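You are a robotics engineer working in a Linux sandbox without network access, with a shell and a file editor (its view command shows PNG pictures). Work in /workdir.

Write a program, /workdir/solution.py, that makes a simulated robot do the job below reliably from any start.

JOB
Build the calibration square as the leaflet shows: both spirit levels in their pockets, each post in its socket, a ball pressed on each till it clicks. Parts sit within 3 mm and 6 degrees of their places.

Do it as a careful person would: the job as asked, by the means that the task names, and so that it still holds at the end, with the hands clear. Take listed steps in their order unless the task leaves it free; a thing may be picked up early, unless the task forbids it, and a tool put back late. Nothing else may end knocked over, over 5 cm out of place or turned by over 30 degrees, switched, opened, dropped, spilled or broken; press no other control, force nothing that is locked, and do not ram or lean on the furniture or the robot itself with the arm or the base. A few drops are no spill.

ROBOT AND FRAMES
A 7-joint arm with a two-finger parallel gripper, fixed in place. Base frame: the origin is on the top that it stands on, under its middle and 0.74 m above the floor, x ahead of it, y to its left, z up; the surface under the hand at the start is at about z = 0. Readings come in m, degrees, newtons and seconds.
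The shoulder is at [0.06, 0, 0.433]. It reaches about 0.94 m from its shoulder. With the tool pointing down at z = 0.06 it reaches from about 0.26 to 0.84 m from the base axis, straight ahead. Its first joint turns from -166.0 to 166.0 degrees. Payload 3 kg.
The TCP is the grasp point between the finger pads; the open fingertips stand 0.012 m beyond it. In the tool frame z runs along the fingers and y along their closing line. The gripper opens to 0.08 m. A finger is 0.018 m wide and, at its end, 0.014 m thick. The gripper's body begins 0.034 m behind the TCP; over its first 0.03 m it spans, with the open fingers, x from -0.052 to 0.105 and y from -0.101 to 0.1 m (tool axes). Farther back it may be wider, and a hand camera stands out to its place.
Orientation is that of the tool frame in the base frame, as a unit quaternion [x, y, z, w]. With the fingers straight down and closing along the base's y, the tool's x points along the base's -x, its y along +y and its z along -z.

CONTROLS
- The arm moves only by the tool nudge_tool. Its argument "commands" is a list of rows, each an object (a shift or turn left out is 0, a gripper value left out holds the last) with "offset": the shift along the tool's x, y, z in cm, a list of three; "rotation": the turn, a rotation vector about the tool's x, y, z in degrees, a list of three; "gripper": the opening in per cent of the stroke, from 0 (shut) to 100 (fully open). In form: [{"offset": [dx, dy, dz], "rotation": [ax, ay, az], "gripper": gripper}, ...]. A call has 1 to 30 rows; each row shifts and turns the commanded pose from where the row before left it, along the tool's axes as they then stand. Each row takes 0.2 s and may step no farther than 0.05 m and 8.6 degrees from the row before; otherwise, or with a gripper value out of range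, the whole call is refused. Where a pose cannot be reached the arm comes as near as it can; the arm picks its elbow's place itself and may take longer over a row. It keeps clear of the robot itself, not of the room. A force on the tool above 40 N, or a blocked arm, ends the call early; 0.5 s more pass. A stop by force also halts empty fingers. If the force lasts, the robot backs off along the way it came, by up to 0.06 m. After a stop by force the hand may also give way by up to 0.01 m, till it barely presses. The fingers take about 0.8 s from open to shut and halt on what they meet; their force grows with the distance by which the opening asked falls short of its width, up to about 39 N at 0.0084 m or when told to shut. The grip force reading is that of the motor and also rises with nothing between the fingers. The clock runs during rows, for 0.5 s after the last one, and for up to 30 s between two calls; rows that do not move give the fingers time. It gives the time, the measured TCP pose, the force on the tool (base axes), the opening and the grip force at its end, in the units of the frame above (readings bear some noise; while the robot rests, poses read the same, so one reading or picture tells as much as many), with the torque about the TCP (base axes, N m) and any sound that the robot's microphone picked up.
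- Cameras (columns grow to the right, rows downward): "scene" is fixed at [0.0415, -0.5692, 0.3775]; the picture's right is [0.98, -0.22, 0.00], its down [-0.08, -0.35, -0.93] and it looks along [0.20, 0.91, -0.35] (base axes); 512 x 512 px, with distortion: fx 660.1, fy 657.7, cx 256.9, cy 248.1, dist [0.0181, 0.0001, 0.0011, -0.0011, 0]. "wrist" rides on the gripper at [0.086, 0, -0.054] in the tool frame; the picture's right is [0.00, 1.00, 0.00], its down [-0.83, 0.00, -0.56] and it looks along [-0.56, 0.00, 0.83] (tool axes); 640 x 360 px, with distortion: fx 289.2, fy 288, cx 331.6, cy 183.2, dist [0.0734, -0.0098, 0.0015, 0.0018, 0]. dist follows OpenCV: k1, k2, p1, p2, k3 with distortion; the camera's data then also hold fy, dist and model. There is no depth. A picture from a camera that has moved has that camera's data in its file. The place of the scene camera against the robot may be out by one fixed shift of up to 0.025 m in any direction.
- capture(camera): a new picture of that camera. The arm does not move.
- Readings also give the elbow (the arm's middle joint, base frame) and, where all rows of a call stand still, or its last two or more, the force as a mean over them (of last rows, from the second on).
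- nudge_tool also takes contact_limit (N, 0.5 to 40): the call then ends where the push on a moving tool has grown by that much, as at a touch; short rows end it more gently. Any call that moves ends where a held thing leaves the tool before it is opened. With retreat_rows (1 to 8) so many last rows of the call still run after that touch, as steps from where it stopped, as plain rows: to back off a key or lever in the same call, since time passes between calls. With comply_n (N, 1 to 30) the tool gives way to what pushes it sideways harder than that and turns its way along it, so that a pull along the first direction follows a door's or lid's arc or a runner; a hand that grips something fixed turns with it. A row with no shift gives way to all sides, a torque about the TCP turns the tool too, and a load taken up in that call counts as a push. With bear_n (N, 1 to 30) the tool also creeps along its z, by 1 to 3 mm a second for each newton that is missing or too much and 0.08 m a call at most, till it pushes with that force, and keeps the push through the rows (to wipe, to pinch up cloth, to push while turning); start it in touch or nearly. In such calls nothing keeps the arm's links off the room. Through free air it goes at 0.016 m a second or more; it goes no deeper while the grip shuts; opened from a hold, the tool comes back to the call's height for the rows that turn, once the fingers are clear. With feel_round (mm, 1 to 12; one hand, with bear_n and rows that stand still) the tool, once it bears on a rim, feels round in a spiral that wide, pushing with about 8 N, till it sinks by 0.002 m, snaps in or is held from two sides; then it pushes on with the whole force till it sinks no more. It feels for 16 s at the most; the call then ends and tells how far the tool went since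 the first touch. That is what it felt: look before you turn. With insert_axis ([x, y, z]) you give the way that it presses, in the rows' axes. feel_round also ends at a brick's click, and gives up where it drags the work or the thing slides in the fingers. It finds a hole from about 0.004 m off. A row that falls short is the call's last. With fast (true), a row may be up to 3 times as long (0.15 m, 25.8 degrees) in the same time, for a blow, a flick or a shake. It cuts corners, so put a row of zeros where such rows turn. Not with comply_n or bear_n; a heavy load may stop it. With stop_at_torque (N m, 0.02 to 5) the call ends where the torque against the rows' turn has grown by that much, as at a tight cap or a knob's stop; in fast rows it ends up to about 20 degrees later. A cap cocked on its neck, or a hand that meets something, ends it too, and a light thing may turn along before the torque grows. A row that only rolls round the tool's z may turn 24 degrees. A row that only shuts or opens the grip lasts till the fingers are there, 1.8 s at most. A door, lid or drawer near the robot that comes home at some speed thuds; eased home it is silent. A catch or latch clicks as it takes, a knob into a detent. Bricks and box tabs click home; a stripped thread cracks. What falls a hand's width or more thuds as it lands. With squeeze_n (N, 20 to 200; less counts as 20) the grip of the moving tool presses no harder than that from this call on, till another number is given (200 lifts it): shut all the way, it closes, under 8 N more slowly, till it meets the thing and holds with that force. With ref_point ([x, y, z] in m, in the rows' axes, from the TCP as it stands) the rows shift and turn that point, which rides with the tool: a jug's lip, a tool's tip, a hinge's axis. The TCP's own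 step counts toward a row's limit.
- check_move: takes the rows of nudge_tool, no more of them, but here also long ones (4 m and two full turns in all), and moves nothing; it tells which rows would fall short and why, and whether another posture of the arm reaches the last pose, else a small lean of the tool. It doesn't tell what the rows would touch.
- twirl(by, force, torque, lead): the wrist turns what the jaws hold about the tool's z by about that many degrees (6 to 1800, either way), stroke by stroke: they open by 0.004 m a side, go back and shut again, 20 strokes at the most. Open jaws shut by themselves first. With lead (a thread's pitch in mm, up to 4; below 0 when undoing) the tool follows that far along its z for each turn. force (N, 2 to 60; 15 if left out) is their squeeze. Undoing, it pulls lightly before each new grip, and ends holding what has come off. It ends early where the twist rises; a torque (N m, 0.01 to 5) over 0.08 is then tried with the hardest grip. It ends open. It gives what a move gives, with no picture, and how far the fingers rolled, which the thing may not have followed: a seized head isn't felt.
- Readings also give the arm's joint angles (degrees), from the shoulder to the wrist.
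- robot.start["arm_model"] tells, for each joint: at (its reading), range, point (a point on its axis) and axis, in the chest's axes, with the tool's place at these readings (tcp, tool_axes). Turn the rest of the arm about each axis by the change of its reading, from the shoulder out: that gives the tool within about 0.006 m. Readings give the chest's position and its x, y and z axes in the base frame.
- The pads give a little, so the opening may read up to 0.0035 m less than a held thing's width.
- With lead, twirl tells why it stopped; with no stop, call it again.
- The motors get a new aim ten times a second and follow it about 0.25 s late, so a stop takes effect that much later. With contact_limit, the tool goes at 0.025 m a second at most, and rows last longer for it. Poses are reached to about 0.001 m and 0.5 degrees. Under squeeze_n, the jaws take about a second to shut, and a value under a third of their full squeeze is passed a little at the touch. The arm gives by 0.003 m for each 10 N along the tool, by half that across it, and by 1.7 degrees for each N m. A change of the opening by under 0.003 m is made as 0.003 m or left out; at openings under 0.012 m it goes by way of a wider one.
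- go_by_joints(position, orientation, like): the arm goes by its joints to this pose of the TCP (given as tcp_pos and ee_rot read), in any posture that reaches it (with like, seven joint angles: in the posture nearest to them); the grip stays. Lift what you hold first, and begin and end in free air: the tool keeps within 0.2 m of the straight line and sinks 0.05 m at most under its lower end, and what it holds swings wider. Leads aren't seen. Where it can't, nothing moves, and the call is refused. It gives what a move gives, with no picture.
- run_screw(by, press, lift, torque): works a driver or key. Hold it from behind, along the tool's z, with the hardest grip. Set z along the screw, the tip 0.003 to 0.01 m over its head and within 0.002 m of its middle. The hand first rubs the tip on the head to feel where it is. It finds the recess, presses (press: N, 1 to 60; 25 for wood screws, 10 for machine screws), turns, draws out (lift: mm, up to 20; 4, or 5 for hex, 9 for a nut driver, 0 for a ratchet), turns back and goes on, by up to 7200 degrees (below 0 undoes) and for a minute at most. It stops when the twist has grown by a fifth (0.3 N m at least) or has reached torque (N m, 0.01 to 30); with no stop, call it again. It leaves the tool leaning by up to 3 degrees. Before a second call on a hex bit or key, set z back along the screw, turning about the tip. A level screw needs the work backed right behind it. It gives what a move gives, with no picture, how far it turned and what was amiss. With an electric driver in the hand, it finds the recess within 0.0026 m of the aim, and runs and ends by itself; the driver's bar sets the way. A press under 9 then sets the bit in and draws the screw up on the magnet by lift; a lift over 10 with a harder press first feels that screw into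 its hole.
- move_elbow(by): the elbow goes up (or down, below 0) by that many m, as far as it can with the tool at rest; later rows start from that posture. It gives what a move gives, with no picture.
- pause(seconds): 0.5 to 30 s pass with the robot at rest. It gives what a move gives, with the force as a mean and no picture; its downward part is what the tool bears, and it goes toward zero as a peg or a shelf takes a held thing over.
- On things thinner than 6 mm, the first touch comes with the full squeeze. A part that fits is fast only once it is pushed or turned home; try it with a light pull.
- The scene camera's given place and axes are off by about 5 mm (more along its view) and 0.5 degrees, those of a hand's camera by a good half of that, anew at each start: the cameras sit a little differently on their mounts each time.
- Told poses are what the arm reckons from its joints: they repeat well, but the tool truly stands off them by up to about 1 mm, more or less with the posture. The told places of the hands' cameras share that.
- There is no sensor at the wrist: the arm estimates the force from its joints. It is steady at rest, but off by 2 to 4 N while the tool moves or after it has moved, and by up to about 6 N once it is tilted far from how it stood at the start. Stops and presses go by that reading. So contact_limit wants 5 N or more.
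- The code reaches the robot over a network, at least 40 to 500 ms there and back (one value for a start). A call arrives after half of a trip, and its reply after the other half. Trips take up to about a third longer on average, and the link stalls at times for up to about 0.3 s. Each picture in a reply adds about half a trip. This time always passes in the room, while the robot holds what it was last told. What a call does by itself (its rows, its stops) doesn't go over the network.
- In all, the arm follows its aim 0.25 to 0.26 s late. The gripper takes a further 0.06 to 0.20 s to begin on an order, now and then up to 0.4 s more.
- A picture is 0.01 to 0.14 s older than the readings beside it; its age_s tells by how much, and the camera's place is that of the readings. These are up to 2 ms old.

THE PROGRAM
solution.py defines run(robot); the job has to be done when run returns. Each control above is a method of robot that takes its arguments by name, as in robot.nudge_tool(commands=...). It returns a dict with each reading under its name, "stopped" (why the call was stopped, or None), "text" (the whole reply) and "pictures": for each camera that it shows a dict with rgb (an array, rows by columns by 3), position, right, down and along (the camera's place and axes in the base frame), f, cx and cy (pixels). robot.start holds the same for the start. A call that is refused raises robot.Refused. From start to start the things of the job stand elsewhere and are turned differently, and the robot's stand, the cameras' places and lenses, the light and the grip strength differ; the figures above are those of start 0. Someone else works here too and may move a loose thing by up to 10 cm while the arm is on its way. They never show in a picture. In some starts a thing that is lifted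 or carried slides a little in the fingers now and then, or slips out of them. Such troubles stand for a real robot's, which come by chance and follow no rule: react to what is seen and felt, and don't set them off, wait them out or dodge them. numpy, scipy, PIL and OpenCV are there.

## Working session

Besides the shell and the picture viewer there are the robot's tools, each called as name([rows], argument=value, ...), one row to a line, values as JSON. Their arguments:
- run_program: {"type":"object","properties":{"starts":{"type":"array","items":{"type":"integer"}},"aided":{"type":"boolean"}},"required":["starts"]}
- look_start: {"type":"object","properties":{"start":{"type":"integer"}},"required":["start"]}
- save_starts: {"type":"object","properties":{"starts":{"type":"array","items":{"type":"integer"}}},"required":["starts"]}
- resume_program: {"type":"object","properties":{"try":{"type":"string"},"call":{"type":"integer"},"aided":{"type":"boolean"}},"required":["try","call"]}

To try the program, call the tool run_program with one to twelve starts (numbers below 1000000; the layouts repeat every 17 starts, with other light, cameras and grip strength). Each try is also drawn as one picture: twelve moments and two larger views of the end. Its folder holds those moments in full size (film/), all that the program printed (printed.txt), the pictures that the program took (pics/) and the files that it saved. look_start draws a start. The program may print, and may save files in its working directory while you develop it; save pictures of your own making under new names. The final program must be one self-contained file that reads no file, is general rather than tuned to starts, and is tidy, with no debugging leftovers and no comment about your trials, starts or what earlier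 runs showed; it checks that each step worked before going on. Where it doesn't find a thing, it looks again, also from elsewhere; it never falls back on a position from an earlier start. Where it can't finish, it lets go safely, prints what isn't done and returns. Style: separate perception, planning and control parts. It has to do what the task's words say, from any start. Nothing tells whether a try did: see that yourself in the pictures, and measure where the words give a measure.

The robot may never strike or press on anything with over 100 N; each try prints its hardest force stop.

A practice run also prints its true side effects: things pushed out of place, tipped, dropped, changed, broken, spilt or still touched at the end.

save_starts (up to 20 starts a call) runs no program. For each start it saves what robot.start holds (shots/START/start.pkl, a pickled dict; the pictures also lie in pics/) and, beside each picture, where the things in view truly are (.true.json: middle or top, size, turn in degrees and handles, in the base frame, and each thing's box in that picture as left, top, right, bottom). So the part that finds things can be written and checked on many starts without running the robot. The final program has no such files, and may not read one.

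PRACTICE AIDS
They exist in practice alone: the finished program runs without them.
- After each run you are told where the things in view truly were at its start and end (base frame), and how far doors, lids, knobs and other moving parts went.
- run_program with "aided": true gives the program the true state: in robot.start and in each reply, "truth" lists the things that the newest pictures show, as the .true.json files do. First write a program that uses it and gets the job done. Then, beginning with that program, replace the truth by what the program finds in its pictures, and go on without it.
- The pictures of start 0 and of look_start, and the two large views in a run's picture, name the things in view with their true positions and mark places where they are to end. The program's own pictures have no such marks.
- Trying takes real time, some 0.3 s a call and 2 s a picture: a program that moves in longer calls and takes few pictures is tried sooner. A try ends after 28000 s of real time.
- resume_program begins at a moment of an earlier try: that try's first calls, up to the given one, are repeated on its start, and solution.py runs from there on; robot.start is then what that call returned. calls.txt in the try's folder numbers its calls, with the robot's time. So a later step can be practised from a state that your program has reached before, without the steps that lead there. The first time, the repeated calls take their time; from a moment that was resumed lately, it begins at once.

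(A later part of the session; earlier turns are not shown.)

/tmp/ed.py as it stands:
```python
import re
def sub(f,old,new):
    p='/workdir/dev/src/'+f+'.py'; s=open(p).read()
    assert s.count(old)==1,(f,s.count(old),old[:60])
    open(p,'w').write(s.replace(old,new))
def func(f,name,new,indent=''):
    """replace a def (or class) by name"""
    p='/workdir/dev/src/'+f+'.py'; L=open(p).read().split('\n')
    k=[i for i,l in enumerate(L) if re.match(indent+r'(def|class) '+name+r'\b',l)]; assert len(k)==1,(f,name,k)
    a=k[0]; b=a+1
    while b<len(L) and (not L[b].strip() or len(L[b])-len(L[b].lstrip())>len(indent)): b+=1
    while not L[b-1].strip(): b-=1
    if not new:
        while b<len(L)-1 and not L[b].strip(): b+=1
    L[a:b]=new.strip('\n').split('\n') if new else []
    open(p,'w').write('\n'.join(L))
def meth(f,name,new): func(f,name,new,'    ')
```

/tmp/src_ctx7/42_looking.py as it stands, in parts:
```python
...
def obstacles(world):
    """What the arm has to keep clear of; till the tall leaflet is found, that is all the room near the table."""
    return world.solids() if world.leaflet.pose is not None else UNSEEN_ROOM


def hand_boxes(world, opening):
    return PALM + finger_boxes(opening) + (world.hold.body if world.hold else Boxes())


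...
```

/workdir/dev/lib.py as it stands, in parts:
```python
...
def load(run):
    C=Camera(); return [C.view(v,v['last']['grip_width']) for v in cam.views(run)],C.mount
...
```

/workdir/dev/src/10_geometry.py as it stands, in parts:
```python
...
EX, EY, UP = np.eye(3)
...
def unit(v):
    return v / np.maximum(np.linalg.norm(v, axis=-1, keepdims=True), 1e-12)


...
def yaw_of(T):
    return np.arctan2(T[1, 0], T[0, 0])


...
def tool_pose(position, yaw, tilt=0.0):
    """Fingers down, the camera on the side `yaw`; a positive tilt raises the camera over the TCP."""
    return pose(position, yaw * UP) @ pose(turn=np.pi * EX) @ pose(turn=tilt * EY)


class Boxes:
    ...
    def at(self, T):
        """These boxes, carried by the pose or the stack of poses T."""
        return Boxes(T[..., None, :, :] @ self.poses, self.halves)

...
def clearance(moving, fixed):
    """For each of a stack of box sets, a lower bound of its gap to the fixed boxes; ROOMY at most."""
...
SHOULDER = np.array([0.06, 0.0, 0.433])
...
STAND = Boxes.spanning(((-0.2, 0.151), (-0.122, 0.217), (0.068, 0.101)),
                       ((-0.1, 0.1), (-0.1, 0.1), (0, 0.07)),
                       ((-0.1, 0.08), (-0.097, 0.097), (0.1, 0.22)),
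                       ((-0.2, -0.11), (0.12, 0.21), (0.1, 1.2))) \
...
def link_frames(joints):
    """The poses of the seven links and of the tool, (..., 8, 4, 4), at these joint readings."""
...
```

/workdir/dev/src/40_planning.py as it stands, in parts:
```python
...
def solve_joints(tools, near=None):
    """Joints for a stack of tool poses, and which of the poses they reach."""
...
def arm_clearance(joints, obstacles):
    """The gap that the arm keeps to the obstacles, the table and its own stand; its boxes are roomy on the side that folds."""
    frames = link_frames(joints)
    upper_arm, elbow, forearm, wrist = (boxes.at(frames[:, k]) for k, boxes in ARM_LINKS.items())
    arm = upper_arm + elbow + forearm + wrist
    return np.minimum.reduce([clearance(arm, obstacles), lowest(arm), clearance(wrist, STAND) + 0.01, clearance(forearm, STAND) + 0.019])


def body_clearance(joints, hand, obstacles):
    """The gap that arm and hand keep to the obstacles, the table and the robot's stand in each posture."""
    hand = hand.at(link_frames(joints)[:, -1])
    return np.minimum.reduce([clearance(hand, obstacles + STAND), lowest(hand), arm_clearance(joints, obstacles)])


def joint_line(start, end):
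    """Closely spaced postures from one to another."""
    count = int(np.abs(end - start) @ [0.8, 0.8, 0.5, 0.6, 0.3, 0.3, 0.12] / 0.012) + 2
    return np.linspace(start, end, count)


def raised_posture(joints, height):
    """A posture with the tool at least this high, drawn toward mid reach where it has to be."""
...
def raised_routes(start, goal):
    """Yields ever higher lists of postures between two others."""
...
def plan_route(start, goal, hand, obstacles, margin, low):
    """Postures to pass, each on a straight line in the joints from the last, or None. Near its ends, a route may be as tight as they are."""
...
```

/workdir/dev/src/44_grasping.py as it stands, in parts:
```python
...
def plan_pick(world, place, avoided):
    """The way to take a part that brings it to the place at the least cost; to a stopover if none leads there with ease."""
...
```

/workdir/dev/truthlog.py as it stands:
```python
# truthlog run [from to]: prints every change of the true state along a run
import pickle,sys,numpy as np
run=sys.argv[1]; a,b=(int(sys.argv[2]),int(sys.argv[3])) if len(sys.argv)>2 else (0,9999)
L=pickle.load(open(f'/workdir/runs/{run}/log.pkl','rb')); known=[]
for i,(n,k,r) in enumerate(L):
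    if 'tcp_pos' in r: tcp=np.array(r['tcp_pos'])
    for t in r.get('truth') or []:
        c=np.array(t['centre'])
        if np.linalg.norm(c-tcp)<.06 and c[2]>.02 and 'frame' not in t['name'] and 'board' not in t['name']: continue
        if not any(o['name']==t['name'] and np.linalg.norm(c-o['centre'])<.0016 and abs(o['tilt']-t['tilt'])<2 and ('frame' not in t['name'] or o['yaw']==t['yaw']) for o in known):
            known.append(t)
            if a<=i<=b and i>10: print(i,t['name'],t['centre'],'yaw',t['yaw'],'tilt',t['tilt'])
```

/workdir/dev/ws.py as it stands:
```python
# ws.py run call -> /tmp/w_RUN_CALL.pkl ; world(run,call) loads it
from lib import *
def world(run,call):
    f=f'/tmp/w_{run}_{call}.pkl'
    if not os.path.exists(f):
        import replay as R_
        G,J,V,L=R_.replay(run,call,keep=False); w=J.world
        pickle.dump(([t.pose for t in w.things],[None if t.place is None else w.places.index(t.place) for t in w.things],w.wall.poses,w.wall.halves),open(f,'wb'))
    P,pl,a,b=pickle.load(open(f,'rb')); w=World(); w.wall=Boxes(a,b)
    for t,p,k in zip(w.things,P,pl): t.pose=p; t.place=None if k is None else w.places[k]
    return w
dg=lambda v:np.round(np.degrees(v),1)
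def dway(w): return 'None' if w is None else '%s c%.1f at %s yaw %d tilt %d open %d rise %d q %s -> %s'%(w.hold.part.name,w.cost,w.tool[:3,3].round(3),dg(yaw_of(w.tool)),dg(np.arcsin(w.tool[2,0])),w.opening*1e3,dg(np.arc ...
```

View /workdir/runs/026_start64/film.png

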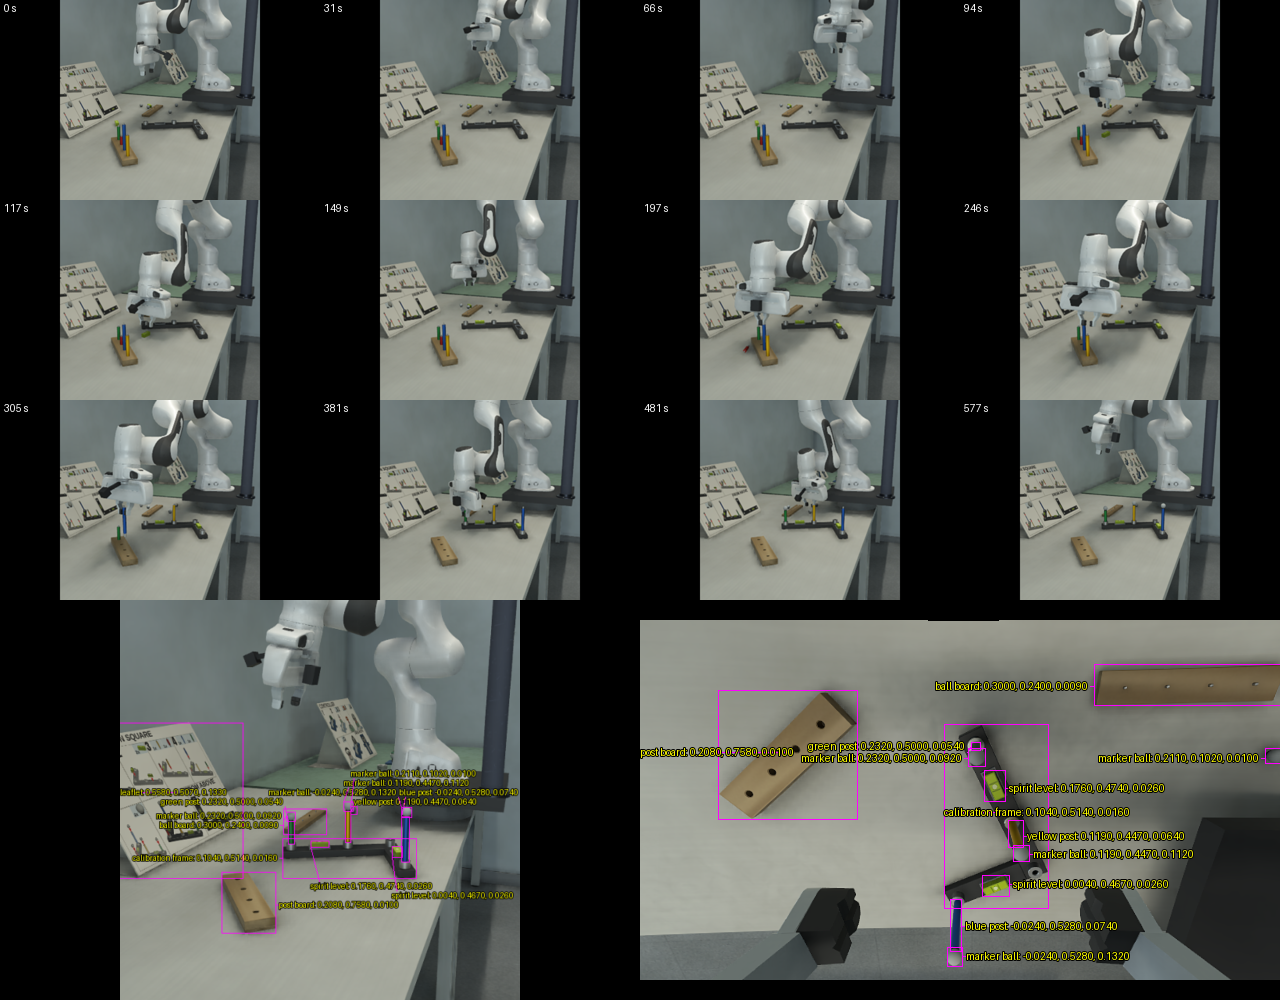

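```bash
cd /workdir/dev; python calls.py 026_start64 126 133 | cut -c1-220; python - <<'E'
import pickle
L=pickle.load(open('/workdir/runs/026_start64/log.pkl','rb'))
print(L[131][2]['text'][:900])
for i,(n,k,r) in enumerate(L):
    for t in r.get('truth') or []:
        if t['name']=='red post' and i>125: print(i,t['centre'],t['yaw'],t['tilt'],r.get('clock'))
E
```

```text
126 nudge_tool 6 rows sum [ -0.07  10.53 -82.15] lim 10.0 grip None tcp [222.9 735.4  92.5] F [-1.3, -1.6, 0.9] w 0.0192 t 191.1  
127 capture tool [222.71 735.71  92.24]
128 nudge_tool 4 rows sum [  0.36   4.3  -48.37] lim 10.0 grip None tcp [223.5 740.1  44.2] F [-0.6, -0.2, 1.3] w 0.0192 t 193.9  
129 capture tool [223.16 740.06  43.74]
130 nudge_tool 1 rows sum [0. 0. 0.] lim None grip 0.0 tcp [223.4 740.   44.3] F [-0.7, 0.1, 1.6] w 0.012 t 195.1  
131 nudge_tool 8 rows sum [-0.02 -5.18 59.46] lim None grip None tcp [223.4 734.2 103. ] F [-0.8, -0.1, -1.0] w 0.0 t 197.3 stopped in row 8: the held thing left the tool; the commanded pose is now the measured one 
132 go_by_joints  tcp [223.4 734.1 199.1] F [-2.4, -0.5, -1.6] w 0.0 t 198.5  
133 nudge_tool 1 rows sum [0. 0. 0.] lim None grip 100.0 tcp [223.5 734.4 199.6] F [-2.3, -0.7, -1.9] w 0.0796 t 199.9  

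clock: 197.3
tcp_pos: [0.2234, 0.7342, 0.103]
ee_rot: [0.706, -0.705, -0.047, -0.044]
ft_force: [-0.8, -0.1, -1.0]
wrist_torque: [-0.05, -0.39, -0.12]
grip_width: 0.0
finger_force: 27.5
joint angles: [75.2, 60.1, 2.6, 76.4, -0.5, 36.4, -13.3]
elbow: [0.1369, 0.3061, 0.5191]
joints allow a turn about the tool's z of: [150.0, -220.0]
chest position: [0.0001, -0.0, 0.433]
chest axes: [[1.0, 0.0, 0.0], [0.0, 1.0, 0.0], [0.0, 0.0, 1.0]]
stopped in row 8: the held thing left the tool; the commanded pose is now the measured one
126 [0.224, 0.739, 0.032] -51.0 0 191.1
127 [0.224, 0.739, 0.032] -51.0 0 None
128 [0.224, 0.739, 0.032] -51.0 0 193.9
129 [0.224, 0.739, 0.032] -51.0 0 None
130 [0.224, 0.739, 0.032] -51.0 0 195.1
131 [0.272, 0.764, 0.006] 14.0 91 197.3
132 [0.42, 0.799, 0.006] 13.0 90 198.5
133 [0.486, 0.814, 0.006] -167.0 90 199.9
134 [0.486, 0.814, 0.006] -167.0 90 None
135 [0.486, 0.814, 0.006] -167.0 90 201.7
136 [0.486, 0.814, 0.006] -167.0 90 None
137 [0.486, 0.814, 0.006] -167.0 90 204.0
138 [0.486, 0.814, 0.006] -167.0 90 None
139 [0.486, 0.814, 0.006] -167.0 90 206.2
140 [0.486, 0.814, 0.006] -167.0 90 None
141 [0.486, 0.814, 0.006] -167.0 90 None
142 [0.486, 0.814, 0.006] -167.0 90 210.0
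143 [0.486, 0.814, 0.006] -167.0 90 None
144 [0.486, 0.814, 0.006] -167.0 90 212.4
145 [0.486, 0.814, 0.006] -167.0 90 None
146 [0.486, 0.814, 0.006] -167.0 90 214.1
147 [0.486, 0.814, 0.006] -167.0 90 None
148 [0.486, 0.814, 0.006] -167.0 90 None
149 [0.486, 0.814, 0.006] -167.0 90 219.0
150 [0.486, 0.814, 0.006] -167.0 90 None
151 [0.486, 0.814, 0.006] -167.0 90 220.7
152 [0.486, 0.814, 0.006] -167.0 90 None
153 [0.486, 0.814, 0.006] -167.0 90 222.1
154 [0.486, 0.814, 0.006] -167.0 90 None
155 [0.486, 0.814, 0.006] -167.0 90 None
156 [0.486, 0.814, 0.006] -167.0 90 227.9
157 [0.486, 0.814, 0.006] -167.0 90 None
158 [0.486, 0.814, 0.006] -167.0 90 230.2
159 [0.486, 0.814, 0.006] -167.0 90 None
160 [0.486, 0.814, 0.006] -167.0 90 232.4
161 [0.486, 0.814, 0.006] -167.0 90 None
162 [0.486, 0.814, 0.006] -167.0 90 237.6
163 [0.486, 0.814, 0.006] -167.0 90 239.5
164 [0.486, 0.814, 0.006] -167.0 90 241.4
165 [0.486, 0.814, 0.006] -167.0 90 None
166 [0.486, 0.814, 0.006] -167.0 90 None
167 [0.486, 0.814, 0.006] -167.0 90 245.7
168 [0.486, 0.814, 0.006] -167.0 90 None
169 [0.486, 0.814, 0.006] -167.0 90 248.5
170 [0.486, 0.814, 0.006] -167.0 90 None
171 [0.486, 0.814, 0.006] -167.0 90 249.7
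172 [0.486, 0.814, 0.006] -167.0 90 251.9
173 [0.486, 0.814, 0.006] -167.0 90 None
174 [0.486, 0.814, 0.006] -167.0 90 255.8
175 [0.486, 0.814, 0.006] -167.0 90 258.8
176 [0.486, 0.814, 0.006] -167.0 90 260.5
177 [0.486, 0.814, 0.006] -167.0 90 None
178 [0.486, 0.814, 0.006] -167.0 90 None
179 [0.486, 0.814, 0.006] -167.0 90 262.7
180 [0.486, 0.814, 0.006] -167.0 90 None
181 [0.486, 0.814, 0.006] -167.0 90 264.6
182 [0.486, 0.814, 0.006] -167.0 90 None
183 [0.486, 0.814, 0.006] -167.0 90 269.4
184 [0.486, 0.814, 0.006] -167.0 90 270.4
185 [0.486, 0.814, 0.006] -167.0 90 274.4
186 [0.486, 0.814, 0.006] -167.0 90 None
187 [0.486, 0.814, 0.006] -167.0 90 276.5
188 [0.486, 0.814, 0.006] -167.0 90 None
189 [0.486, 0.814, 0.006] -167.0 90 279.4
190 [0.486, 0.814, 0.006] -167.0 90 None
191 [0.486, 0.814, 0.006] -167.0 90 280.9
192 [0.486, 0.814, 0.006] -167.0 90 None
193 [0.486, 0.814, 0.006] -167.0 90 282.8
194 [0.486, 0.814, 0.006] -167.0 90 None
195 [0.486, 0.814, 0.006] -167.0 90 286.4
196 [0.486, 0.814, 0.006] -167.0 90 289.0
197 [0.486, 0.814, 0.006] -167.0 90 291.5
198 [0.486, 0.814, 0.006] -167.0 90 294.1
199 [0.486, 0.814, 0.006] -167.0 90 None
200 [0.486, 0.814, 0.006] -167.0 90 None
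201 [0.486, 0.814, 0.006] -167.0 90 298.3
202 [0.486, 0.814, 0.006] -167.0 90 None
203 [0.486, 0.814, 0.006] -167.0 90 301.1
204 [0.486, 0.814, 0.006] -167.0 90 None
205 [0.486, 0.814, 0.006] -167.0 90 302.3
206 [0.486, 0.814, 0.006] -167.0 90 304.5
207 [0.486, 0.814, 0.006] -167.0 90 None
208 [0.486, 0.814, 0.006] -167.0 90 306.4
209 [0.486, 0.814, 0.006] -167.0 90 307.6
210 [0.486, 0.814, 0.006] -167.0 90 308.8
211 [0.486, 0.814, 0.006] -167.0 90 310.0
212 [0.486, 0.814, 0.006] -167.0 90 311.2
213 [0.486, 0.814, 0.006] -167.0 90 312.4
214 [0.486, 0.814, 0.006] -167.0 90 313.7
215 [0.486, 0.814, 0.006] -167.0 90 314.9
216 [0.486, 0.814, 0.006] -167.0 90 316.1
217 [0.486, 0.814, 0.006] -167.0 90 317.3
218 [0.486, 0.814, 0.006] -167.0 90 None
219 [0.486, 0.814, 0.006] -167.0 90 None
220 [0.486, 0.814, 0.006] -167.0 90 319.3
221 [0.486, 0.814, 0.006] -167.0 90 None
222 [0.486, 0.814, 0.006] -167.0 90 321.2
223 [0.486, 0.814, 0.006] -167.0 90 None
224 [0.486, 0.814, 0.006] -167.0 90 325.5
225 [0.486, 0.814, 0.006] -167.0 90 326.5
226 [0.486, 0.814, 0.006] -167.0 90 330.5
227 [0.486, 0.814, 0.006] -167.0 90 None
228 [0.486, 0.814, 0.006] -167.0 90 332.8
229 [0.486, 0.814, 0.006] -167.0 90 None
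230 [0.486, 0.814, 0.006] -167.0 90 334.9
231 [0.486, 0.814, 0.006] -167.0 90 None
232 [0.486, 0.814, 0.006] -167.0 90 337.2
233 [0.486, 0.814, 0.006] -167.0 90 None
234 [0.486, 0.814, 0.006] -167.0 90 339.8
235 [0.486, 0.814, 0.006] -167.0 90 None
236 [0.486, 0.814, 0.006] -167.0 90 342.8
237 [0.486, 0.814, 0.006] -167.0 90 345.1
238 [0.486, 0.814, 0.006] -167.0 90 347.4
239 [0.486, 0.814, 0.006] -167.0 90 349.7
240 [0.486, 0.814, 0.006] -167.0 90 None
241 [0.486, 0.814, 0.006] -167.0 90 None
242 [0.486, 0.814, 0.006] -167.0 90 354.1
243 [0.486, 0.814, 0.006] -167.0 90 None
244 [0.486, 0.814, 0.006] -167.0 90 356.9
245 [0.486, 0.814, 0.006] -167.0 90 None
246 [0.486, 0.814, 0.006] -167.0 90 358.1
247 [0.486, 0.814, 0.006] -167.0 90 360.3
248 [0.486, 0.814, 0.006] -167.0 90 None
249 [0.486, 0.814, 0.006] -167.0 90 362.3
250 [0.486, 0.814, 0.006] -167.0 90 363.6
251 [0.486, 0.814, 0.006] -167.0 90 364.9
252 [0.486, 0.814, 0.006] -167.0 90 366.3
253 [0.486, 0.814, 0.006] -167.0 90 367.6
254 [0.486, 0.814, 0.006] -167.0 90 368.9
255 [0.486, 0.814, 0.006] -167.0 90 370.2
256 [0.486, 0.814, 0.006] -167.0 90 371.5
257 [0.486, 0.814, 0.006] -167.0 90 372.9
258 [0.486, 0.814, 0.006] -167.0 90 None
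259 [0.486, 0.814, 0.006] -167.0 90 None
260 [0.486, 0.814, 0.006] -167.0 90 375.0
261 [0.486, 0.814, 0.006] -167.0 90 None
262 [0.486, 0.814, 0.006] -167.0 90 376.8
263 [0.486, 0.814, 0.006] -167.0 90 None
264 [0.486, 0.814, 0.006] -167.0 90 381.3
265 [0.486, 0.814, 0.006] -167.0 90 382.8
266 [0.486, 0.814, 0.006] -167.0 90 386.8
267 [0.486, 0.814, 0.006] -167.0 90 None
268 [0.486, 0.814, 0.006] -167.0 90 389.2
269 [0.486, 0.814, 0.006] -167.0 90 None
270 [0.486, 0.814, 0.006] -167.0 90 391.0
271 [0.486, 0.814, 0.006] -167.0 90 None
272 [0.486, 0.814, 0.006] -167.0 90 392.9
273 [0.486, 0.814, 0.006] -167.0 90 None
274 [0.486, 0.814, 0.006] -167.0 90 394.9
275 [0.486, 0.814, 0.006] -167.0 90 None
276 [0.486, 0.814, 0.006] -167.0 90 401.0
277 [0.486, 0.814, 0.006] -167.0 90 405.3
278 [0.486, 0.814, 0.006] -167.0 90 None
279 [0.486, 0.814, 0.006] -167.0 90 None
280 [0.486, 0.814, 0.006] -167.0 90 409.6
281 [0.486, 0.814, 0.006] -167.0 90 None
282 [0.486, 0.814, 0.006] -167.0 90 412.1
283 [0.486, 0.814, 0.006] -167.0 90 None
284 [0.486, 0.814, 0.006] -167.0 90 413.2
285 [0.486, 0.814, 0.006] -167.0 90 414.3
286 [0.486, 0.814, 0.006] -167.0 90 416.3
287 [0.486, 0.814, 0.006] -167.0 90 None
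288 [0.486, 0.814, 0.006] -167.0 90 417.9
289 [0.486, 0.814, 0.006] -167.0 90 418.8
290 [0.486, 0.814, 0.006] -167.0 90 419.8
291 [0.486, 0.814, 0.006] -167.0 90 420.8
292 [0.486, 0.814, 0.006] -167.0 90 421.8
293 [0.486, 0.814, 0.006] -167.0 90 423.5
294 [0.486, 0.814, 0.006] -167.0 90 424.5
295 [0.486, 0.814, 0.006] -167.0 90 None
296 [0.486, 0.814, 0.006] -167.0 90 None
297 [0.486, 0.814, 0.006] -167.0 90 427.2
298 [0.486, 0.814, 0.006] -167.0 90 None
299 [0.486, 0.814, 0.006] -167.0 90 428.8
300 [0.486, 0.814, 0.006] -167.0 90 None
301 [0.486, 0.814, 0.006] -167.0 90 432.2
302 [0.486, 0.814, 0.006] -167.0 90 433.0
303 [0.486, 0.814, 0.006] -167.0 90 433.8
304 [0.486, 0.814, 0.006] -167.0 90 434.6
305 [0.486, 0.814, 0.006] -167.0 90 436.5
306 [0.486, 0.814, 0.006] -167.0 90 440.6
307 [0.486, 0.814, 0.006] -167.0 90 None
308 [0.486, 0.814, 0.006] -167.0 90 442.4
309 [0.486, 0.814, 0.006] -167.0 90 None
310 [0.486, 0.814, 0.006] -167.0 90 444.1
311 [0.486, 0.814, 0.006] -167.0 90 None
312 [0.486, 0.814, 0.006] -167.0 90 446.5
313 [0.486, 0.814, 0.006] -167.0 90 None
314 [0.486, 0.814, 0.006] -167.0 90 448.5
315 [0.486, 0.814, 0.006] -167.0 90 None
316 [0.486, 0.814, 0.006] -167.0 90 454.2
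317 [0.486, 0.814, 0.006] -167.0 90 458.7
318 [0.486, 0.814, 0.006] -167.0 90 None
319 [0.486, 0.814, 0.006] -167.0 90 None
320 [0.486, 0.814, 0.006] -167.0 90 463.0
321 [0.486, 0.814, 0.006] -167.0 90 None
322 [0.486, 0.814, 0.006] -167.0 90 466.5
323 [0.486, 0.814, 0.006] -167.0 90 469.4
324 [0.486, 0.814, 0.006] -167.0 90 473.0
325 [0.486, 0.814, 0.006] -167.0 90 476.5
326 [0.486, 0.814, 0.006] -167.0 90 None
327 [0.486, 0.814, 0.006] -167.0 90 None
328 [0.486, 0.814, 0.006] -167.0 90 480.8
329 [0.486, 0.814, 0.006] -167.0 90 None
330 [0.486, 0.814, 0.006] -167.0 90 483.2
331 [0.486, 0.814, 0.006] -167.0 90 None
332 [0.486, 0.814, 0.006] -167.0 90 484.5
333 [0.486, 0.814, 0.006] -167.0 90 486.4
334 [0.486, 0.814, 0.006] -167.0 90 None
335 [0.486, 0.814, 0.006] -167.0 90 487.8
336 [0.486, 0.814, 0.006] -167.0 90 488.8
337 [0.486, 0.814, 0.006] -167.0 90 489.8
338 [0.486, 0.814, 0.006] -167.0 90 490.8
339 [0.486, 0.814, 0.006] -167.0 90 491.8
340 [0.486, 0.814, 0.006] -167.0 90 492.8
341 [0.486, 0.814, 0.006] -167.0 90 493.8
342 [0.486, 0.814, 0.006] -167.0 90 None
343 [0.486, 0.814, 0.006] -167.0 90 None
344 [0.486, 0.814, 0.006] -167.0 90 495.7
345 [0.486, 0.814, 0.006] -167.0 90 None
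346 [0.486, 0.814, 0.006] -167.0 90 497.4
347 [0.486, 0.814, 0.006] -167.0 90 None
348 [0.486, 0.814, 0.006] -167.0 90 500.5
349 [0.486, 0.814, 0.006] -167.0 90 501.5
350 [0.486, 0.814, 0.006] -167.0 90 505.4
351 [0.486, 0.814, 0.006] -167.0 90 None
352 [0.486, 0.814, 0.006] -167.0 90 507.4
353 [0.486, 0.814, 0.006] -167.0 90 None
354 [0.486, 0.814, 0.006] -167.0 90 509.3
355 [0.486, 0.814, 0.006] -167.0 90 None
356 [0.486, 0.814, 0.006] -167.0 90 511.8
357 [0.486, 0.814, 0.006] -167.0 90 None
358 [0.486, 0.814, 0.006] -167.0 90 513.1
359 [0.486, 0.814, 0.006] -167.0 90 None
360 [0.486, 0.814, 0.006] -167.0 90 517.7
361 [0.486, 0.814, 0.006] -167.0 90 522.0
362 [0.486, 0.814, 0.006] -167.0 90 None
363 [0.486, 0.814, 0.006] -167.0 90 None
364 [0.486, 0.814, 0.006] -167.0 90 526.2
365 [0.486, 0.814, 0.006] -167.0 90 None
366 [0.486, 0.814, 0.006] -167.0 90 528.7
367 [0.486, 0.814, 0.006] -167.0 90 None
368 [0.486, 0.814, 0.006] -167.0 90 529.9
369 [0.486, 0.814, 0.006] -167.0 90 531.9
370 [0.486, 0.814, 0.006] -167.0 90 None
371 [0.486, 0.814, 0.006] -167.0 90 533.4
372 [0.486, 0.814, 0.006] -167.0 90 534.5
373 [0.486, 0.814, 0.006] -167.0 90 535.5
374 [0.486, 0.814, 0.006] -167.0 90 536.5
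375 [0.486, 0.814, 0.006] -167.0 90 537.5
376 [0.486, 0.814, 0.006] -167.0 90 538.5
377 [0.486, 0.814, 0.006] -167.0 90 539.5
378 [0.486, 0.814, 0.006] -167.0 90 540.6
379 [0.486, 0.814, 0.006] -167.0 90 541.8
380 [0.486, 0.814, 0.006] -167.0 90 None
381 [0.486, 0.814, 0.006] -167.0 90 None
382 [0.486, 0.814, 0.006] -167.0 90 543.7
383 [0.486, 0.814, 0.006] -167.0 90 None
384 [0.486, 0.814, 0.006] -167.0 90 545.3
385 [0.486, 0.814, 0.006] -167.0 90 None
386 [0.486, 0.814, 0.006] -167.0 90 548.6
387 [0.486, 0.814, 0.006] -167.0 90 549.4
388 [0.486, 0.814, 0.006] -167.0 90 550.2
389 [0.486, 0.814, 0.006] -167.0 90 551.0
390 [0.486, 0.814, 0.006] -167.0 90 551.9
391 [0.486, 0.814, 0.006] -167.0 90 552.7
392 [0.486, 0.814, 0.006] -167.0 90 554.2
393 [0.486, 0.814, 0.006] -167.0 90 558.2
394 [0.486, 0.814, 0.006] -167.0 90 None
395 [0.486, 0.814, 0.006] -167.0 90 560.4
396 [0.486, 0.814, 0.006] -167.0 90 None
397 [0.486, 0.814, 0.006] -167.0 90 563.9
398 [0.486, 0.814, 0.006] -167.0 90 None
399 [0.486, 0.814, 0.006] -167.0 90 566.0
400 [0.486, 0.814, 0.006] -167.0 90 None
401 [0.486, 0.814, 0.006] -167.0 90 567.5
402 [0.486, 0.814, 0.006] -167.0 90 None
403 [0.486, 0.814, 0.006] -167.0 90 None
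404 [0.486, 0.814, 0.006] -167.0 90 570.4
405 [0.486, 0.814, 0.006] -167.0 90 571.9
406 [0.486, 0.814, 0.006] -167.0 90 None
407 [0.486, 0.814, 0.006] -167.0 90 574.2
408 [0.486, 0.814, 0.006] -167.0 90 None
409 [0.486, 0.814, 0.006] -167.0 90 576.7
410 [0.486, 0.814, 0.006] -167.0 90 None
```

```bash
cd /workdir/dev; for s in 65 66 68 72; do echo "== $s"; cat ../runs/026_start$s/printed.txt | uniq -c | head -12; done; grep -n "force\|stop" ../runs/026_start66/calls.txt | head -5 | cut -c1-200
```

```text
== 65
      2 At the level in the long arm: the frame is no longer where it was.
      1 real 773 s cpu 69 s calls 426
== 66
      1 real 686 s cpu 66 s calls 364
== 68
      1 At the level in the short arm: the arm cannot go down here.
      1 At the level in the short arm: things lie otherwise than planned.
      1 At the ball on the yellow post: the ball slipped out of the fingers.
     15 At the ball on the blue post: there is no free route.
      1 Not done: the ball on the blue post.
      1 real 2399 s cpu 1529 s calls 383
== 72
      1 At the level in the short arm: the spirit level does not seem to sit right.
      3 At the yellow post: no part for it is in reach.
      1 At the ball on the red post: the ball is no longer where it was.
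      1 At the ball on the blue post: the ball is turned otherwise than it seemed.
      1 real 842 s cpu 107 s calls 434
```

```bash
cd /workdir/dev; grep -n "SETBACK\|plan_pick ball" ../runs/026_start68/trace.txt | cut -c1-150 | sed -n '1,16p'; tail -5 ../runs/026_start68/trace.txt | cut -c1-150; python truthlog.py 026_start68 250 400 | tail -8; cat replay.py
```

```text
19:  58 take SETBACK the arm cannot go down here
27:  90 put SETBACK things lie otherwise than planned
93: 225 plan_pick ball c0.1 at [0.373 0.046 0.014] yaw -90 tilt 0 open 27 rise 0 -> None (3s)
107: 262 plan_pick ball c0.1 at [ 0.344 -0.079  0.015] yaw 165 tilt 8 open 27 rise 8 -> None (2s)
121: 299 plan_pick ball c0.2 at [ 0.27  -0.129  0.016] yaw 150 tilt 15 open 27 rise 15 -> None 
125: 311 take SETBACK the ball slipped out of the fingers
127: 322 plan_pick ball c3.0 at [ 0.208 -0.028  0.017] yaw 150 tilt 36 open 27 rise 36 -> None (3s)
141: 359 plan_pick ball c1.7 at [ 0.276 -0.166  0.018] yaw -94 tilt -30 open 27 rise 30 -> None (83s)
142: 360 take SETBACK there is no free route
143: 360 plan_pick ball c2.1 at [ 0.276 -0.168  0.018] yaw 85 tilt 47 open 27 rise 47 -> None (70s)
144: 361 take SETBACK there is no free route
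145: 361 plan_pick ball c1.8 at [ 0.278 -0.166  0.018] yaw -64 tilt -30 open 27 rise 30 -> None (77s)
146: 362 take SETBACK there is no free route
147: 362 plan_pick ball c2.2 at [ 0.278 -0.167  0.018] yaw 115 tilt 47 open 27 rise 47 -> None (66s)
148: 363 take SETBACK there is no free route
149: 363 plan_pick ball c2.4 at [ 0.275 -0.166  0.018] yaw -124 tilt -30 open 27 rise 30 -> None (65s)
 372 plan_pick ball c5.8 at [ 0.273 -0.166  0.018] yaw 40 tilt 47 open 27 rise 47 -> None (125s)
 373 take SETBACK there is no free route
 373 plan_pick ball c2.1 at [ 0.28  -0.163  0.018] yaw -4 tilt -30 open 27 rise 30 -> None (137s)
 374 take SETBACK there is no free route
 382 update_world 4 views missing [] 
261 marker ball [0.275, 0.433, 0.072] yaw -80.0 tilt 0
298 marker ball [0.085, 0.324, 0.092] yaw -142.0 tilt 0
311 marker ball [0.279, -0.164, 0.01] yaw 90.0 tilt 166
312 marker ball [0.277, -0.161, 0.01] yaw 90.0 tilt 180
358 marker ball [0.193, 0.386, 0.112] yaw -115.0 tilt 0
# replay(run, upto): runs the try's own solution.py on its logged replies; returns the namespace, the Job, and all views by call
import pickle,cv2,numpy as np,re,sys,io,contextlib
class Stop(BaseException): pass
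class Rob:
    class Refused(Exception): pass
    def __init__(s,L,upto): s.L=L; s.i=0; s.upto=upto; s.start=s.dec(L[0][2])
    def dec(s,r):
        for p in r.get('pictures',{}).values():
            if p['rgb'].ndim<3: p['rgb']=cv2.imdecode(p['rgb'],1)
        return r
    def __getattr__(s,n):
        def call(**k):
            s.i+=1
            if s.i>s.upto or s.i>=len(s.L): raise Stop
            m,kk,r=s.L[s.i]
            assert m==n,(s.i,m,n)
            if 'refused' in r: raise s.Refused(r['refused'])
            return s.dec(r)
        return call
def replay(run,upto,hook=None,keep=True):
    src=open(f'/workdir/runs/{run}/solution.py').read().split('import pickle, time, traceback')[0]
    G={'__name__':'__main__'}; exec(compile(src,'sol','exec'),G)
    L=pickle.load(open(f'/workdir/runs/{run}/log.pkl','rb')); R=Rob(L,upto); V={}
    look=G['Arm'].look
    def lk(s):
        v=look(s)
        if keep: V[R.i]=v
        v.truth=L[R.i][2].get('truth'); return v
    G['Arm'].look=lk
    if hook: hook(G,R)
    J=G['Job'](R)
    try: J.run()
    except Stop: pass
    return G,J,V,L
```

View /workdir/runs/026_start68/film.png

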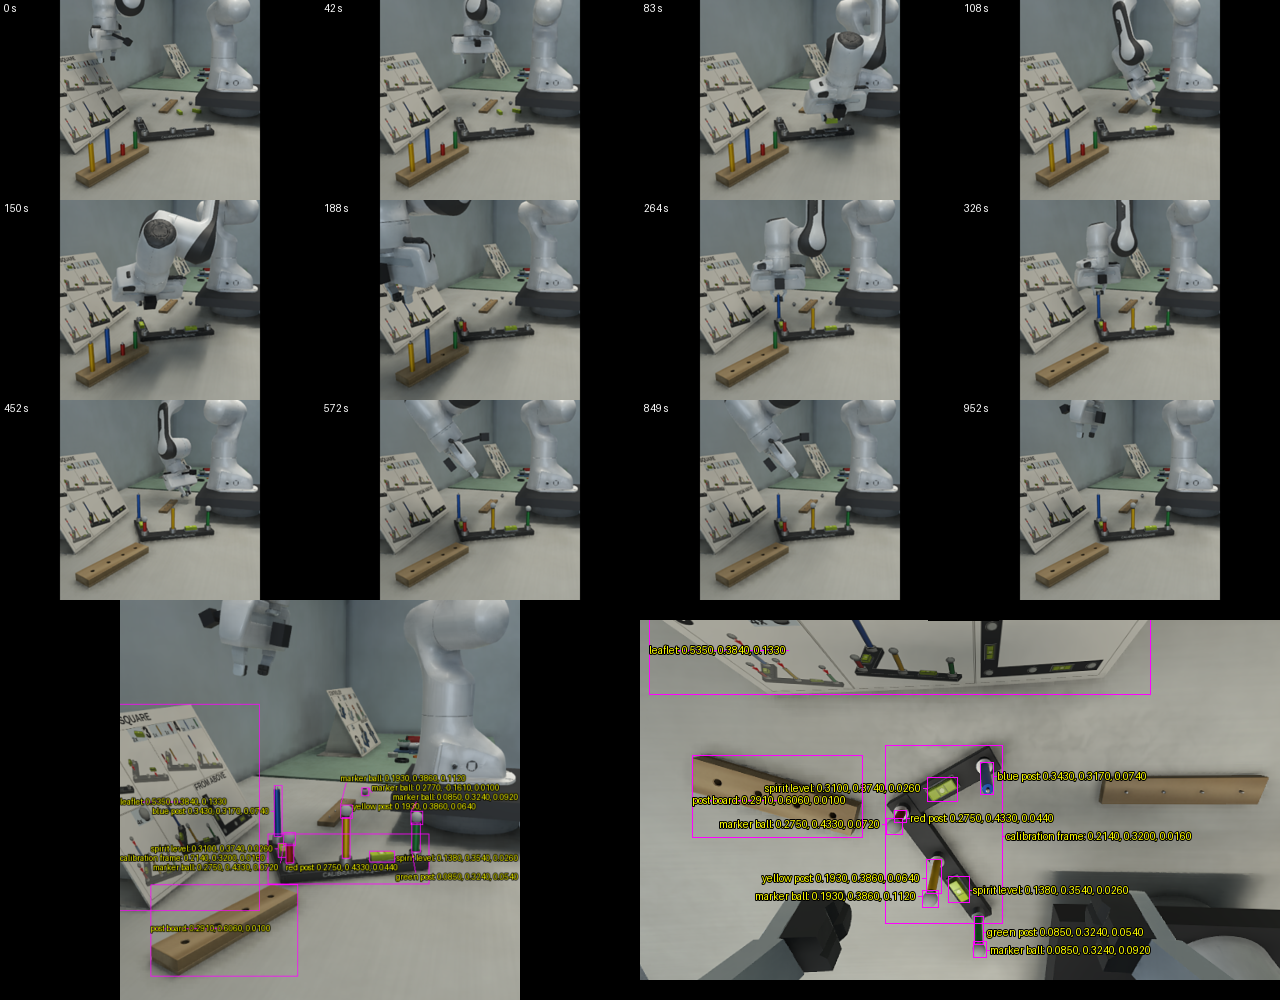

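```bash
cd /workdir/dev; cat lib.py | head -20; cat > q1.py <<'E'
from ws import *
import time
w=world('026_start68',359)
L=pickle.load(open('/workdir/runs/026_start68/log.pkl','rb'))
q=np.radians([r for n,k,r in L[:360] if 'joint angles' in r][-1]['joint angles'])
print('q',dg(q), link_frames(q)[-1][:3,3])
pl=[p for p in w.places if p.occupant is None][0]
if not os.path.exists('/tmp/way68.pkl'):
    t=time.time(); way=plan_pick(w,pl,[]); print(time.time()-t,dway(way)); pickle.dump(way.joints,open('/tmp/way68.pkl','wb'))
g=pickle.load(open('/tmp/way68.pkl','rb'))
hand=hand_boxes(w,0.027); obs=obstacles(w)
print('goal',dg(g),body_clearance(np.array([q,g]),hand,obs))
for r in list(raised_routes(q,g))[::3]:
    route=r+[g]
    P=np.vstack([joint_line(a,b) for a,b in zip([q]+route,route)])
    c=body_clearance(P,hand,obs); k=c.argmin(); F=link_frames(P[k:k+1]); h=hand.at(F[:,-1])
    print(len(r),'%.3f at %d/%d'%(c[k],k,len(P)),F[0,-1,:3,3].round(2),'hand-obs %.3f hand-stand %.3f arm %.3f'%(clearance(h,obs)[0],clearance(h,STAND)[0],arm_clearance(P[k:k+1],obs)[0]))
E
OMP_NUM_THREADS=1 python q1.py
```

```text
import sys,os,time,pickle,glob
os.chdir('/workdir/dev'); sys.path.insert(0,'/workdir/dev')
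for f in sorted(glob.glob('src/*.py')): exec(compile(open(f).read(),f,'exec'))
import cam, truth
def load(run):
    C=Camera(); return [C.view(v,v['last']['grip_width']) for v in cam.views(run)],C.mount
def draw(v,items,s=2,blockers=Boxes()):
    im=cv2.resize(np.clip(v.rgb*1.25,0,255).astype(np.uint8),None,fx=s,fy=s,interpolation=cv2.INTER_CUBIC)
    for outs,T in items:
        if T is None: continue
        for sh,n,p,nn in visible_contours(v,outs,T,blockers):
            for u in v.project(apply(T,p)): cv2.circle(im,tuple(np.round((u+.5)*s-.5).astype(int)),0 if s<3 else 1,(255,0,255),-1)
    return im
def sheet(ims,cols,name='a.png'):
    h=max(i.shape[0] for i in ims);w=max(i.shape[1] for i in ims)
    ims=[cv2.copyMakeBorder(i,0,h-i.shape[0],0,w-i.shape[1],0) for i in ims]
    while len(ims)%cols: ims.append(ims[0]*0)
    cv2.imwrite('/workdir/dev/'+name,np.vstack([np.hstack(ims[i:i+cols]) for i in range(0,len(ims),cols)])[...,::-1])
At the level in the short arm: the arm cannot go down here.
At the level in the short arm: things lie otherwise than planned.
At the ball on the yellow post: the ball slipped out of the fingers.
q [ 52.9  21.8   6.6 121.4  15.6  69.5  20.2] [0.2501 0.4195 0.2227]
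91.42832159996033 ball c1.7 at [ 0.276 -0.166  0.018] yaw -94 tilt -30 open 27 rise 30 q [ -69.   18.   15.  154.   27.   35. -164.] -> None
goal [ -68.7   17.8   14.7  154.3   26.7   34.6 -164.3] [0.03 0.03]
0 -0.031 at 125/235 [0.45 0.04 0.16] hand-obs -0.024 hand-stand 0.030 arm -0.031
2 -0.031 at 127/239 [0.45 0.04 0.16] hand-obs -0.024 hand-stand 0.030 arm -0.031
1 -0.029 at 129/259 [0.44 0.05 0.19] hand-obs -0.023 hand-stand 0.030 arm -0.029
3 -0.036 at 129/262 [0.45 0.05 0.19] hand-obs -0.031 hand-stand 0.030 arm -0.036
1 -0.031 at 127/237 [0.45 0.04 0.16] hand-obs -0.024 hand-stand 0.030 arm -0.031
3 -0.174 at 115/339 [0.6  0.1  0.22] hand-obs -0.171 hand-stand 0.030 arm -0.174
2 -0.025 at 143/308 [0.44 0.04 0.26] hand-obs -0.020 hand-stand 0.030 arm -0.025
1 -0.026 at 138/319 [0.44 0.04 0.28] hand-obs -0.022 hand-stand 0.030 arm -0.026
3 -0.035 at 148/333 [0.45 0.05 0.31] hand-obs -0.031 hand-stand 0.030 arm -0.035
1 -0.045 at 163/281 [0.46 0.05 0.21] hand-obs -0.039 hand-stand 0.030 arm -0.045
3 -0.180 at 147/421 [0.6  0.09 0.37] hand-obs -0.172 hand-stand 0.030 arm -0.180
2 -0.024 at 157/391 [0.44 0.1  0.44] hand-obs -0.016 hand-stand 0.030 arm -0.024
1 -0.047 at 121/381 [0.46 0.1  0.37] hand-obs -0.041 hand-stand 0.030 arm -0.047
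3 -0.041 at 170/421 [0.45 0.09 0.51] hand-obs -0.032 hand-stand 0.030 arm -0.041
```

```bash
cd /workdir/dev; python - <<'E'
from ed import *
func('40_planning','raised_routes','''def tucked_posture(joints, height, radius):
    """A posture on the same side of the stand, with the fingers straight down at this height and reach."""
    tool = link_frames(joints)[-1]
    out = (tool[:3, 3] - SHOULDER) * (1, 1, 0)
    position = (tool[:3, 3] - out + radius * unit(out)) * (1, 1, 0) + height * UP
    return solve_joints(tool_pose(position, yaw_of(tool), 0)[None], joints)[0][0]


def raised_routes(start, goal):
    """Yields ever higher lists of postures between two others."""
    yield []
    for height in (0.12, 0.16, 0.2, 0.25, 0.3, 0.36, 0.43, 0.5):
        leave, arrive = raised_posture(start, height), raised_posture(goal, height)
        yield from ([arrive], [leave], [leave, arrive])
        for radius in (0.4, 0.55, 0.33, 0.27):
            yield [leave, tucked_posture((leave + arrive) / 2, height, radius), arrive]
            yield [leave, tucked_posture(leave, height, radius), tucked_posture(arrive, height, radius), arrive]
''')
E
grep -n "def tool_pose" -A8 src/10_geometry.py; grep -n "def yaw_of" -A4 src/10_geometry.py
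cat >> q1.py <<'E'
for m in (0.024,0.015,0.008):
    t=time.time(); r=plan_route(q,g,hand,obs,m,False); print(m,'%.1fs'%(time.time()-t),r and [(link_frames(p)[-1][:3,3].round(2),dg(p).round()) for p in r])
E
OMP_NUM_THREADS=1 python q1.py | tail -4 | cut -c1-600; sed -n '/class World/,/^# ====/p' src/10_geometry.py src/2*.py src/3*.py | head -90
```

```text
88:def tool_pose(position, yaw, tilt=0.0):
89-    """Fingers down, the camera on the side `yaw`; a positive tilt raises the camera over the TCP."""
90-    return pose(position, yaw * UP) @ pose(turn=np.pi * EX) @ pose(turn=tilt * EY)
91-
92-
93-class Boxes:
94-    """A set of oriented boxes: poses (..., n, 4, 4) and half sizes (n, 3)."""
95-
96-    def __init__(self, poses=(), halves=()):
64:def yaw_of(T):
65-    return np.arctan2(T[1, 0], T[0, 0])
66-
67-
68-def lean_of(T):
3 0.030 at 0/532 [0.25 0.42 0.22] hand-obs 0.030 hand-stand 0.030 arm 0.030
0.024 0.3s [(array([0.25, 0.42, 0.22]), array([ 53.,  22.,   7., 121.,  16.,  70.,  20.])), (array([0.45, 0.07, 0.16]), array([  7.,  12.,   3., 155.,  -3.,  12., -45.])), (array([ 0.27, -0.22,  0.16]), array([ -69.,   10.,   15.,  156.,   26.,   41., -163.])), (array([ 0.27, -0.22,  0.12]), array([ -69.,   18.,   15.,  154.,   27.,   35., -164.]))]
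0.015 0.1s [(array([0.25, 0.42, 0.22]), array([ 53.,  22.,   7., 121.,  16.,  70.,  20.])), (array([0.45, 0.07, 0.12]), array([ 13.,  21.,  -2., 153.,   5.,   6., -50.])), (array([ 0.27, -0.22,  0.12]), array([ -69.,   18.,   15.,  154.,   27.,   35., -164.])), (array([ 0.27, -0.22,  0.12]), array([ -69.,   18.,   15.,  154.,   27.,   35., -164.]))]
0.008 0.1s [(array([0.25, 0.42, 0.22]), array([ 53.,  22.,   7., 121.,  16.,  70.,  20.])), (array([0.45, 0.07, 0.12]), array([ 13.,  21.,  -2., 153.,   5.,   6., -50.])), (array([ 0.27, -0.22,  0.12]), array([ -69.,   18.,   15.,  154.,   27.,   35., -164.])), (array([ 0.27, -0.22,  0.12]), array([ -69.,   18.,   15.,  154.,   27.,   35., -164.]))]
class World:
    """What is known of the things on the table. A thing's pose is None while its place is not known."""

    def __init__(self):
        self.frame, self.leaflet = make_frame(), make_leaflet()
        self.post_board = make_board("post board", 0.025, POST_BOARD_TOP, 0)
        self.ball_board = make_board("ball board", 0.02, BALL_BOARD_TOP, 0.006)
        self.levels = [make_level() for _ in POCKETS]
        self.posts = {colour: make_post(colour) for colour in SOCKETS}
        self.balls = [make_ball() for _ in SOCKETS]
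        self.parts = self.levels + list(self.posts.values()) + self.balls
        self.things = [self.frame, self.leaflet, self.post_board, self.ball_board] + self.parts
        self.places = self._leaflet_steps()
        self.wall = Boxes()
        self.hold = None

    def _leaflet_steps(self):
        """The places to fill, in the leaflet's order. The balls go on the short posts first, for room."""
        places = [Place(f"the level in the {arm} arm", self.levels, self.frame, pocket @ pose((LEVEL_HALF[2] + 0.0005) * UP), 0.004)
                  for arm, pocket in zip(("long", "short"), POCKETS)]
        places += [Place(f"the {colour} post", [self.posts[colour]], self.frame, pose((*socket, SOCKET_TOP)), SPIGOT)
                   for colour, socket in SOCKETS.items()]
        return places + [Place(f"the ball on the {colour} post", self.balls, self.posts[colour], pose((length + BALL_HEIGHT) * UP), PIN)
                         for colour, length in sorted(POST_LENGTH.items(), key=lambda item: item[1])]

    @property
    def missing(self):
        held = self.hold and self.hold.part
        return [thing for thing in self.things if thing.pose is None and thing.place is None and thing is not held]

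    def settle(self):
        """Puts the seated parts where their holders now carry them."""
        for place in self.places:
            if place.occupant is not None:
                place.occupant.pose = None if place.holder.pose is None else place.holder.pose @ place.offset

    def solids(self, *left_out):
        """The boxes of the wall and of all things whose places are known."""
        return sum((thing.body.at(thing.pose) for thing in self.things if thing.pose is not None and thing not in left_out), self.wall)

    def tall_solids(self):
        return STAND + self.solids(self.frame, self.post_board, self.ball_board, *self.parts)

    def floor_under(self, points):
        """The height of the table, the board or the frame's bar under each point."""
        floor, ground = np.zeros(len(points)), points * (1, 1, 0)
        for thing, top in ((self.ball_board, BALL_BOARD_TOP), (self.post_board, POST_BOARD_TOP), (self.frame, BAR_TOP)):
            if thing.pose is not None:
                floor[thing.body.at(thing.pose).distance(ground + 0.005 * UP) == 0] = top
        return floor
# =============================================================================================
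```

```bash
cd /workdir/dev; grep -n "SETBACK\|plan_pick" ../runs/026_start72/trace.txt | cut -c1-150 | sed -n '1,16p'; python truthlog.py 026_start72 0 330 | tail -12; python - <<'E'
import pickle
L=pickle.load(open('/workdir/runs/026_start66/log.pkl','rb'))
for i,(n,k,r) in enumerate(L):
    if r.get('stopped') and 'contact' not in r['stopped']: print(i,n,k.get('contact_limit'),r['stopped'][:110],r['tcp_pos'],r['ft_force'])
E
```

```text
9:  46 plan_pick spirit level c0.2 at [0.038 0.327 0.019] yaw -43 tilt 8 open 23 rise 8 -> None 
23:  75 plan_pick spirit level c1.4 at [0.147 0.306 0.019] yaw 98 tilt -8 open 48 rise 8 -> None 
36: 107 put SETBACK the spirit level does not seem to sit right
38: 116 plan_pick red post c2.3 at [0.783 0.274 0.045] yaw 0 tilt 8 open 20 rise 8 -> None 
52: 148 plan_pick None 
54: 157 plan_pick None 
56: 164 plan_pick None 
58: 171 plan_pick blue post c0.3 at [0.826 0.247 0.108] yaw 15 tilt 8 open 20 rise 8 -> None 
72: 201 plan_pick yellow post c0.8 at [0.869 0.221 0.075] yaw 15 tilt 25 open 20 rise 25 -> None 
86: 233 plan_pick green post c0.0 at [0.741 0.3   0.057] yaw 0 tilt 0 open 20 rise 0 -> None 
100: 267 plan_pick ball c0.1 at [0.296 0.332 0.015] yaw 45 tilt 8 open 27 rise 8 -> None (3s)
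104: 273 take SETBACK the ball is no longer where it was
106: 283 plan_pick ball c0.1 at [0.273 0.209 0.015] yaw -150 tilt 8 open 27 rise 8 -> None (3s)
120: 318 plan_pick ball c0.0 at [0.284 0.278 0.014] yaw 150 tilt 0 open 27 rise 0 -> None 
134: 349 plan_pick ball c0.0 at [0.335 0.39  0.014] yaw 150 tilt 0 open 27 rise 0 -> None 
148: 379 plan_pick ball c2.2 at [0.12  0.269 0.018] yaw 57 tilt -25 open 27 rise 25 -> None (7s)
23 post board [0.806, 0.26, 0.01] yaw 148.0 tilt 0
48 ball board [0.19, 0.15, 0.009] yaw 180.0 tilt 0
74 spirit level [0.412, 0.258, 0.026] yaw -106.0 tilt 0
106 spirit level [0.52, 0.392, 0.026] yaw -16.0 tilt 0
147 red post [0.455, 0.41, 0.044] yaw 13.0 tilt 0
200 blue post [0.585, 0.374, 0.074] yaw -3.0 tilt 0
232 yellow post [0.429, 0.318, 0.064] yaw -1.0 tilt 0
266 green post [0.396, 0.198, 0.054] yaw -4.0 tilt 0
272 marker ball [0.334, 0.39, 0.01] yaw 163.0 tilt 0
317 marker ball [0.454, 0.41, 0.072] yaw 23.0 tilt 0
88 nudge_tool 6.0 stopped in row 9: the force on the tool changed by as much as was asked; the commanded pose now lies on the ro [0.1705, -0.2178, 0.0399] [-0.3, -0.8, 0.3]
117 nudge_tool 6.0 stopped in row 17: the force on the tool passed its limit at 40 N (the readings are from after the stop); the  [0.1037, -0.2295, 0.0624] [-0.7, -2.4, 0.2]
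151 nudge_tool 6.0 stopped in row 17: the force on the tool changed by as much as was asked; the commanded pose now lies on the r [0.1296, -0.3208, 0.0885] [-1.2, -2.4, 0.3]
177 nudge_tool 6.0 stopped in row 16: the force on the tool changed by as much as was asked; the commanded pose now lies on the r [0.2339, -0.1927, 0.1094] [0.0, -1.7, -0.2]
206 nudge_tool 6.0 stopped in row 18: the force on the tool changed by as much as was asked; the commanded pose now lies on the r [0.1635, -0.441, 0.0683] [-0.1, -0.2, 0.7]
237 nudge_tool 6.0 stopped in row 8: the force on the tool changed by as much as was asked; the commanded pose now lies on the ro [0.1045, -0.2327, 0.0838] [-0.4, -2.1, -0.2]
239 nudge_tool 6.0 stopped in row 6: the force on the tool changed by as much as was asked; the commanded pose now lies on the ro [0.1046, -0.2316, 0.0799] [-0.9, -2.0, 0.4]
271 nudge_tool 6.0 stopped in row 11: the force on the tool changed by as much as was asked; the commanded pose now lies on the r [0.1644, -0.4428, 0.0974] [0.6, -1.6, 0.1]
306 nudge_tool 6.0 stopped in row 8: the force on the tool passed its limit at 40 N (the readings are from after the stop); the c [0.1305, -0.321, 0.1221] [0.3, -1.5, 1.1]
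308 nudge_tool 6.0 stopped in row 6: the force on the tool changed by as much as was asked; the commanded pose now lies on the ro [0.1306, -0.3225, 0.1183] [-0.5, -3.0, 0.2]
350 nudge_tool 6.0 stopped in row 11: the force on the tool changed by as much as was asked; the commanded pose now lies on the r [0.2361, -0.196, 0.1401] [-0.6, -2.1, 1.1]
```

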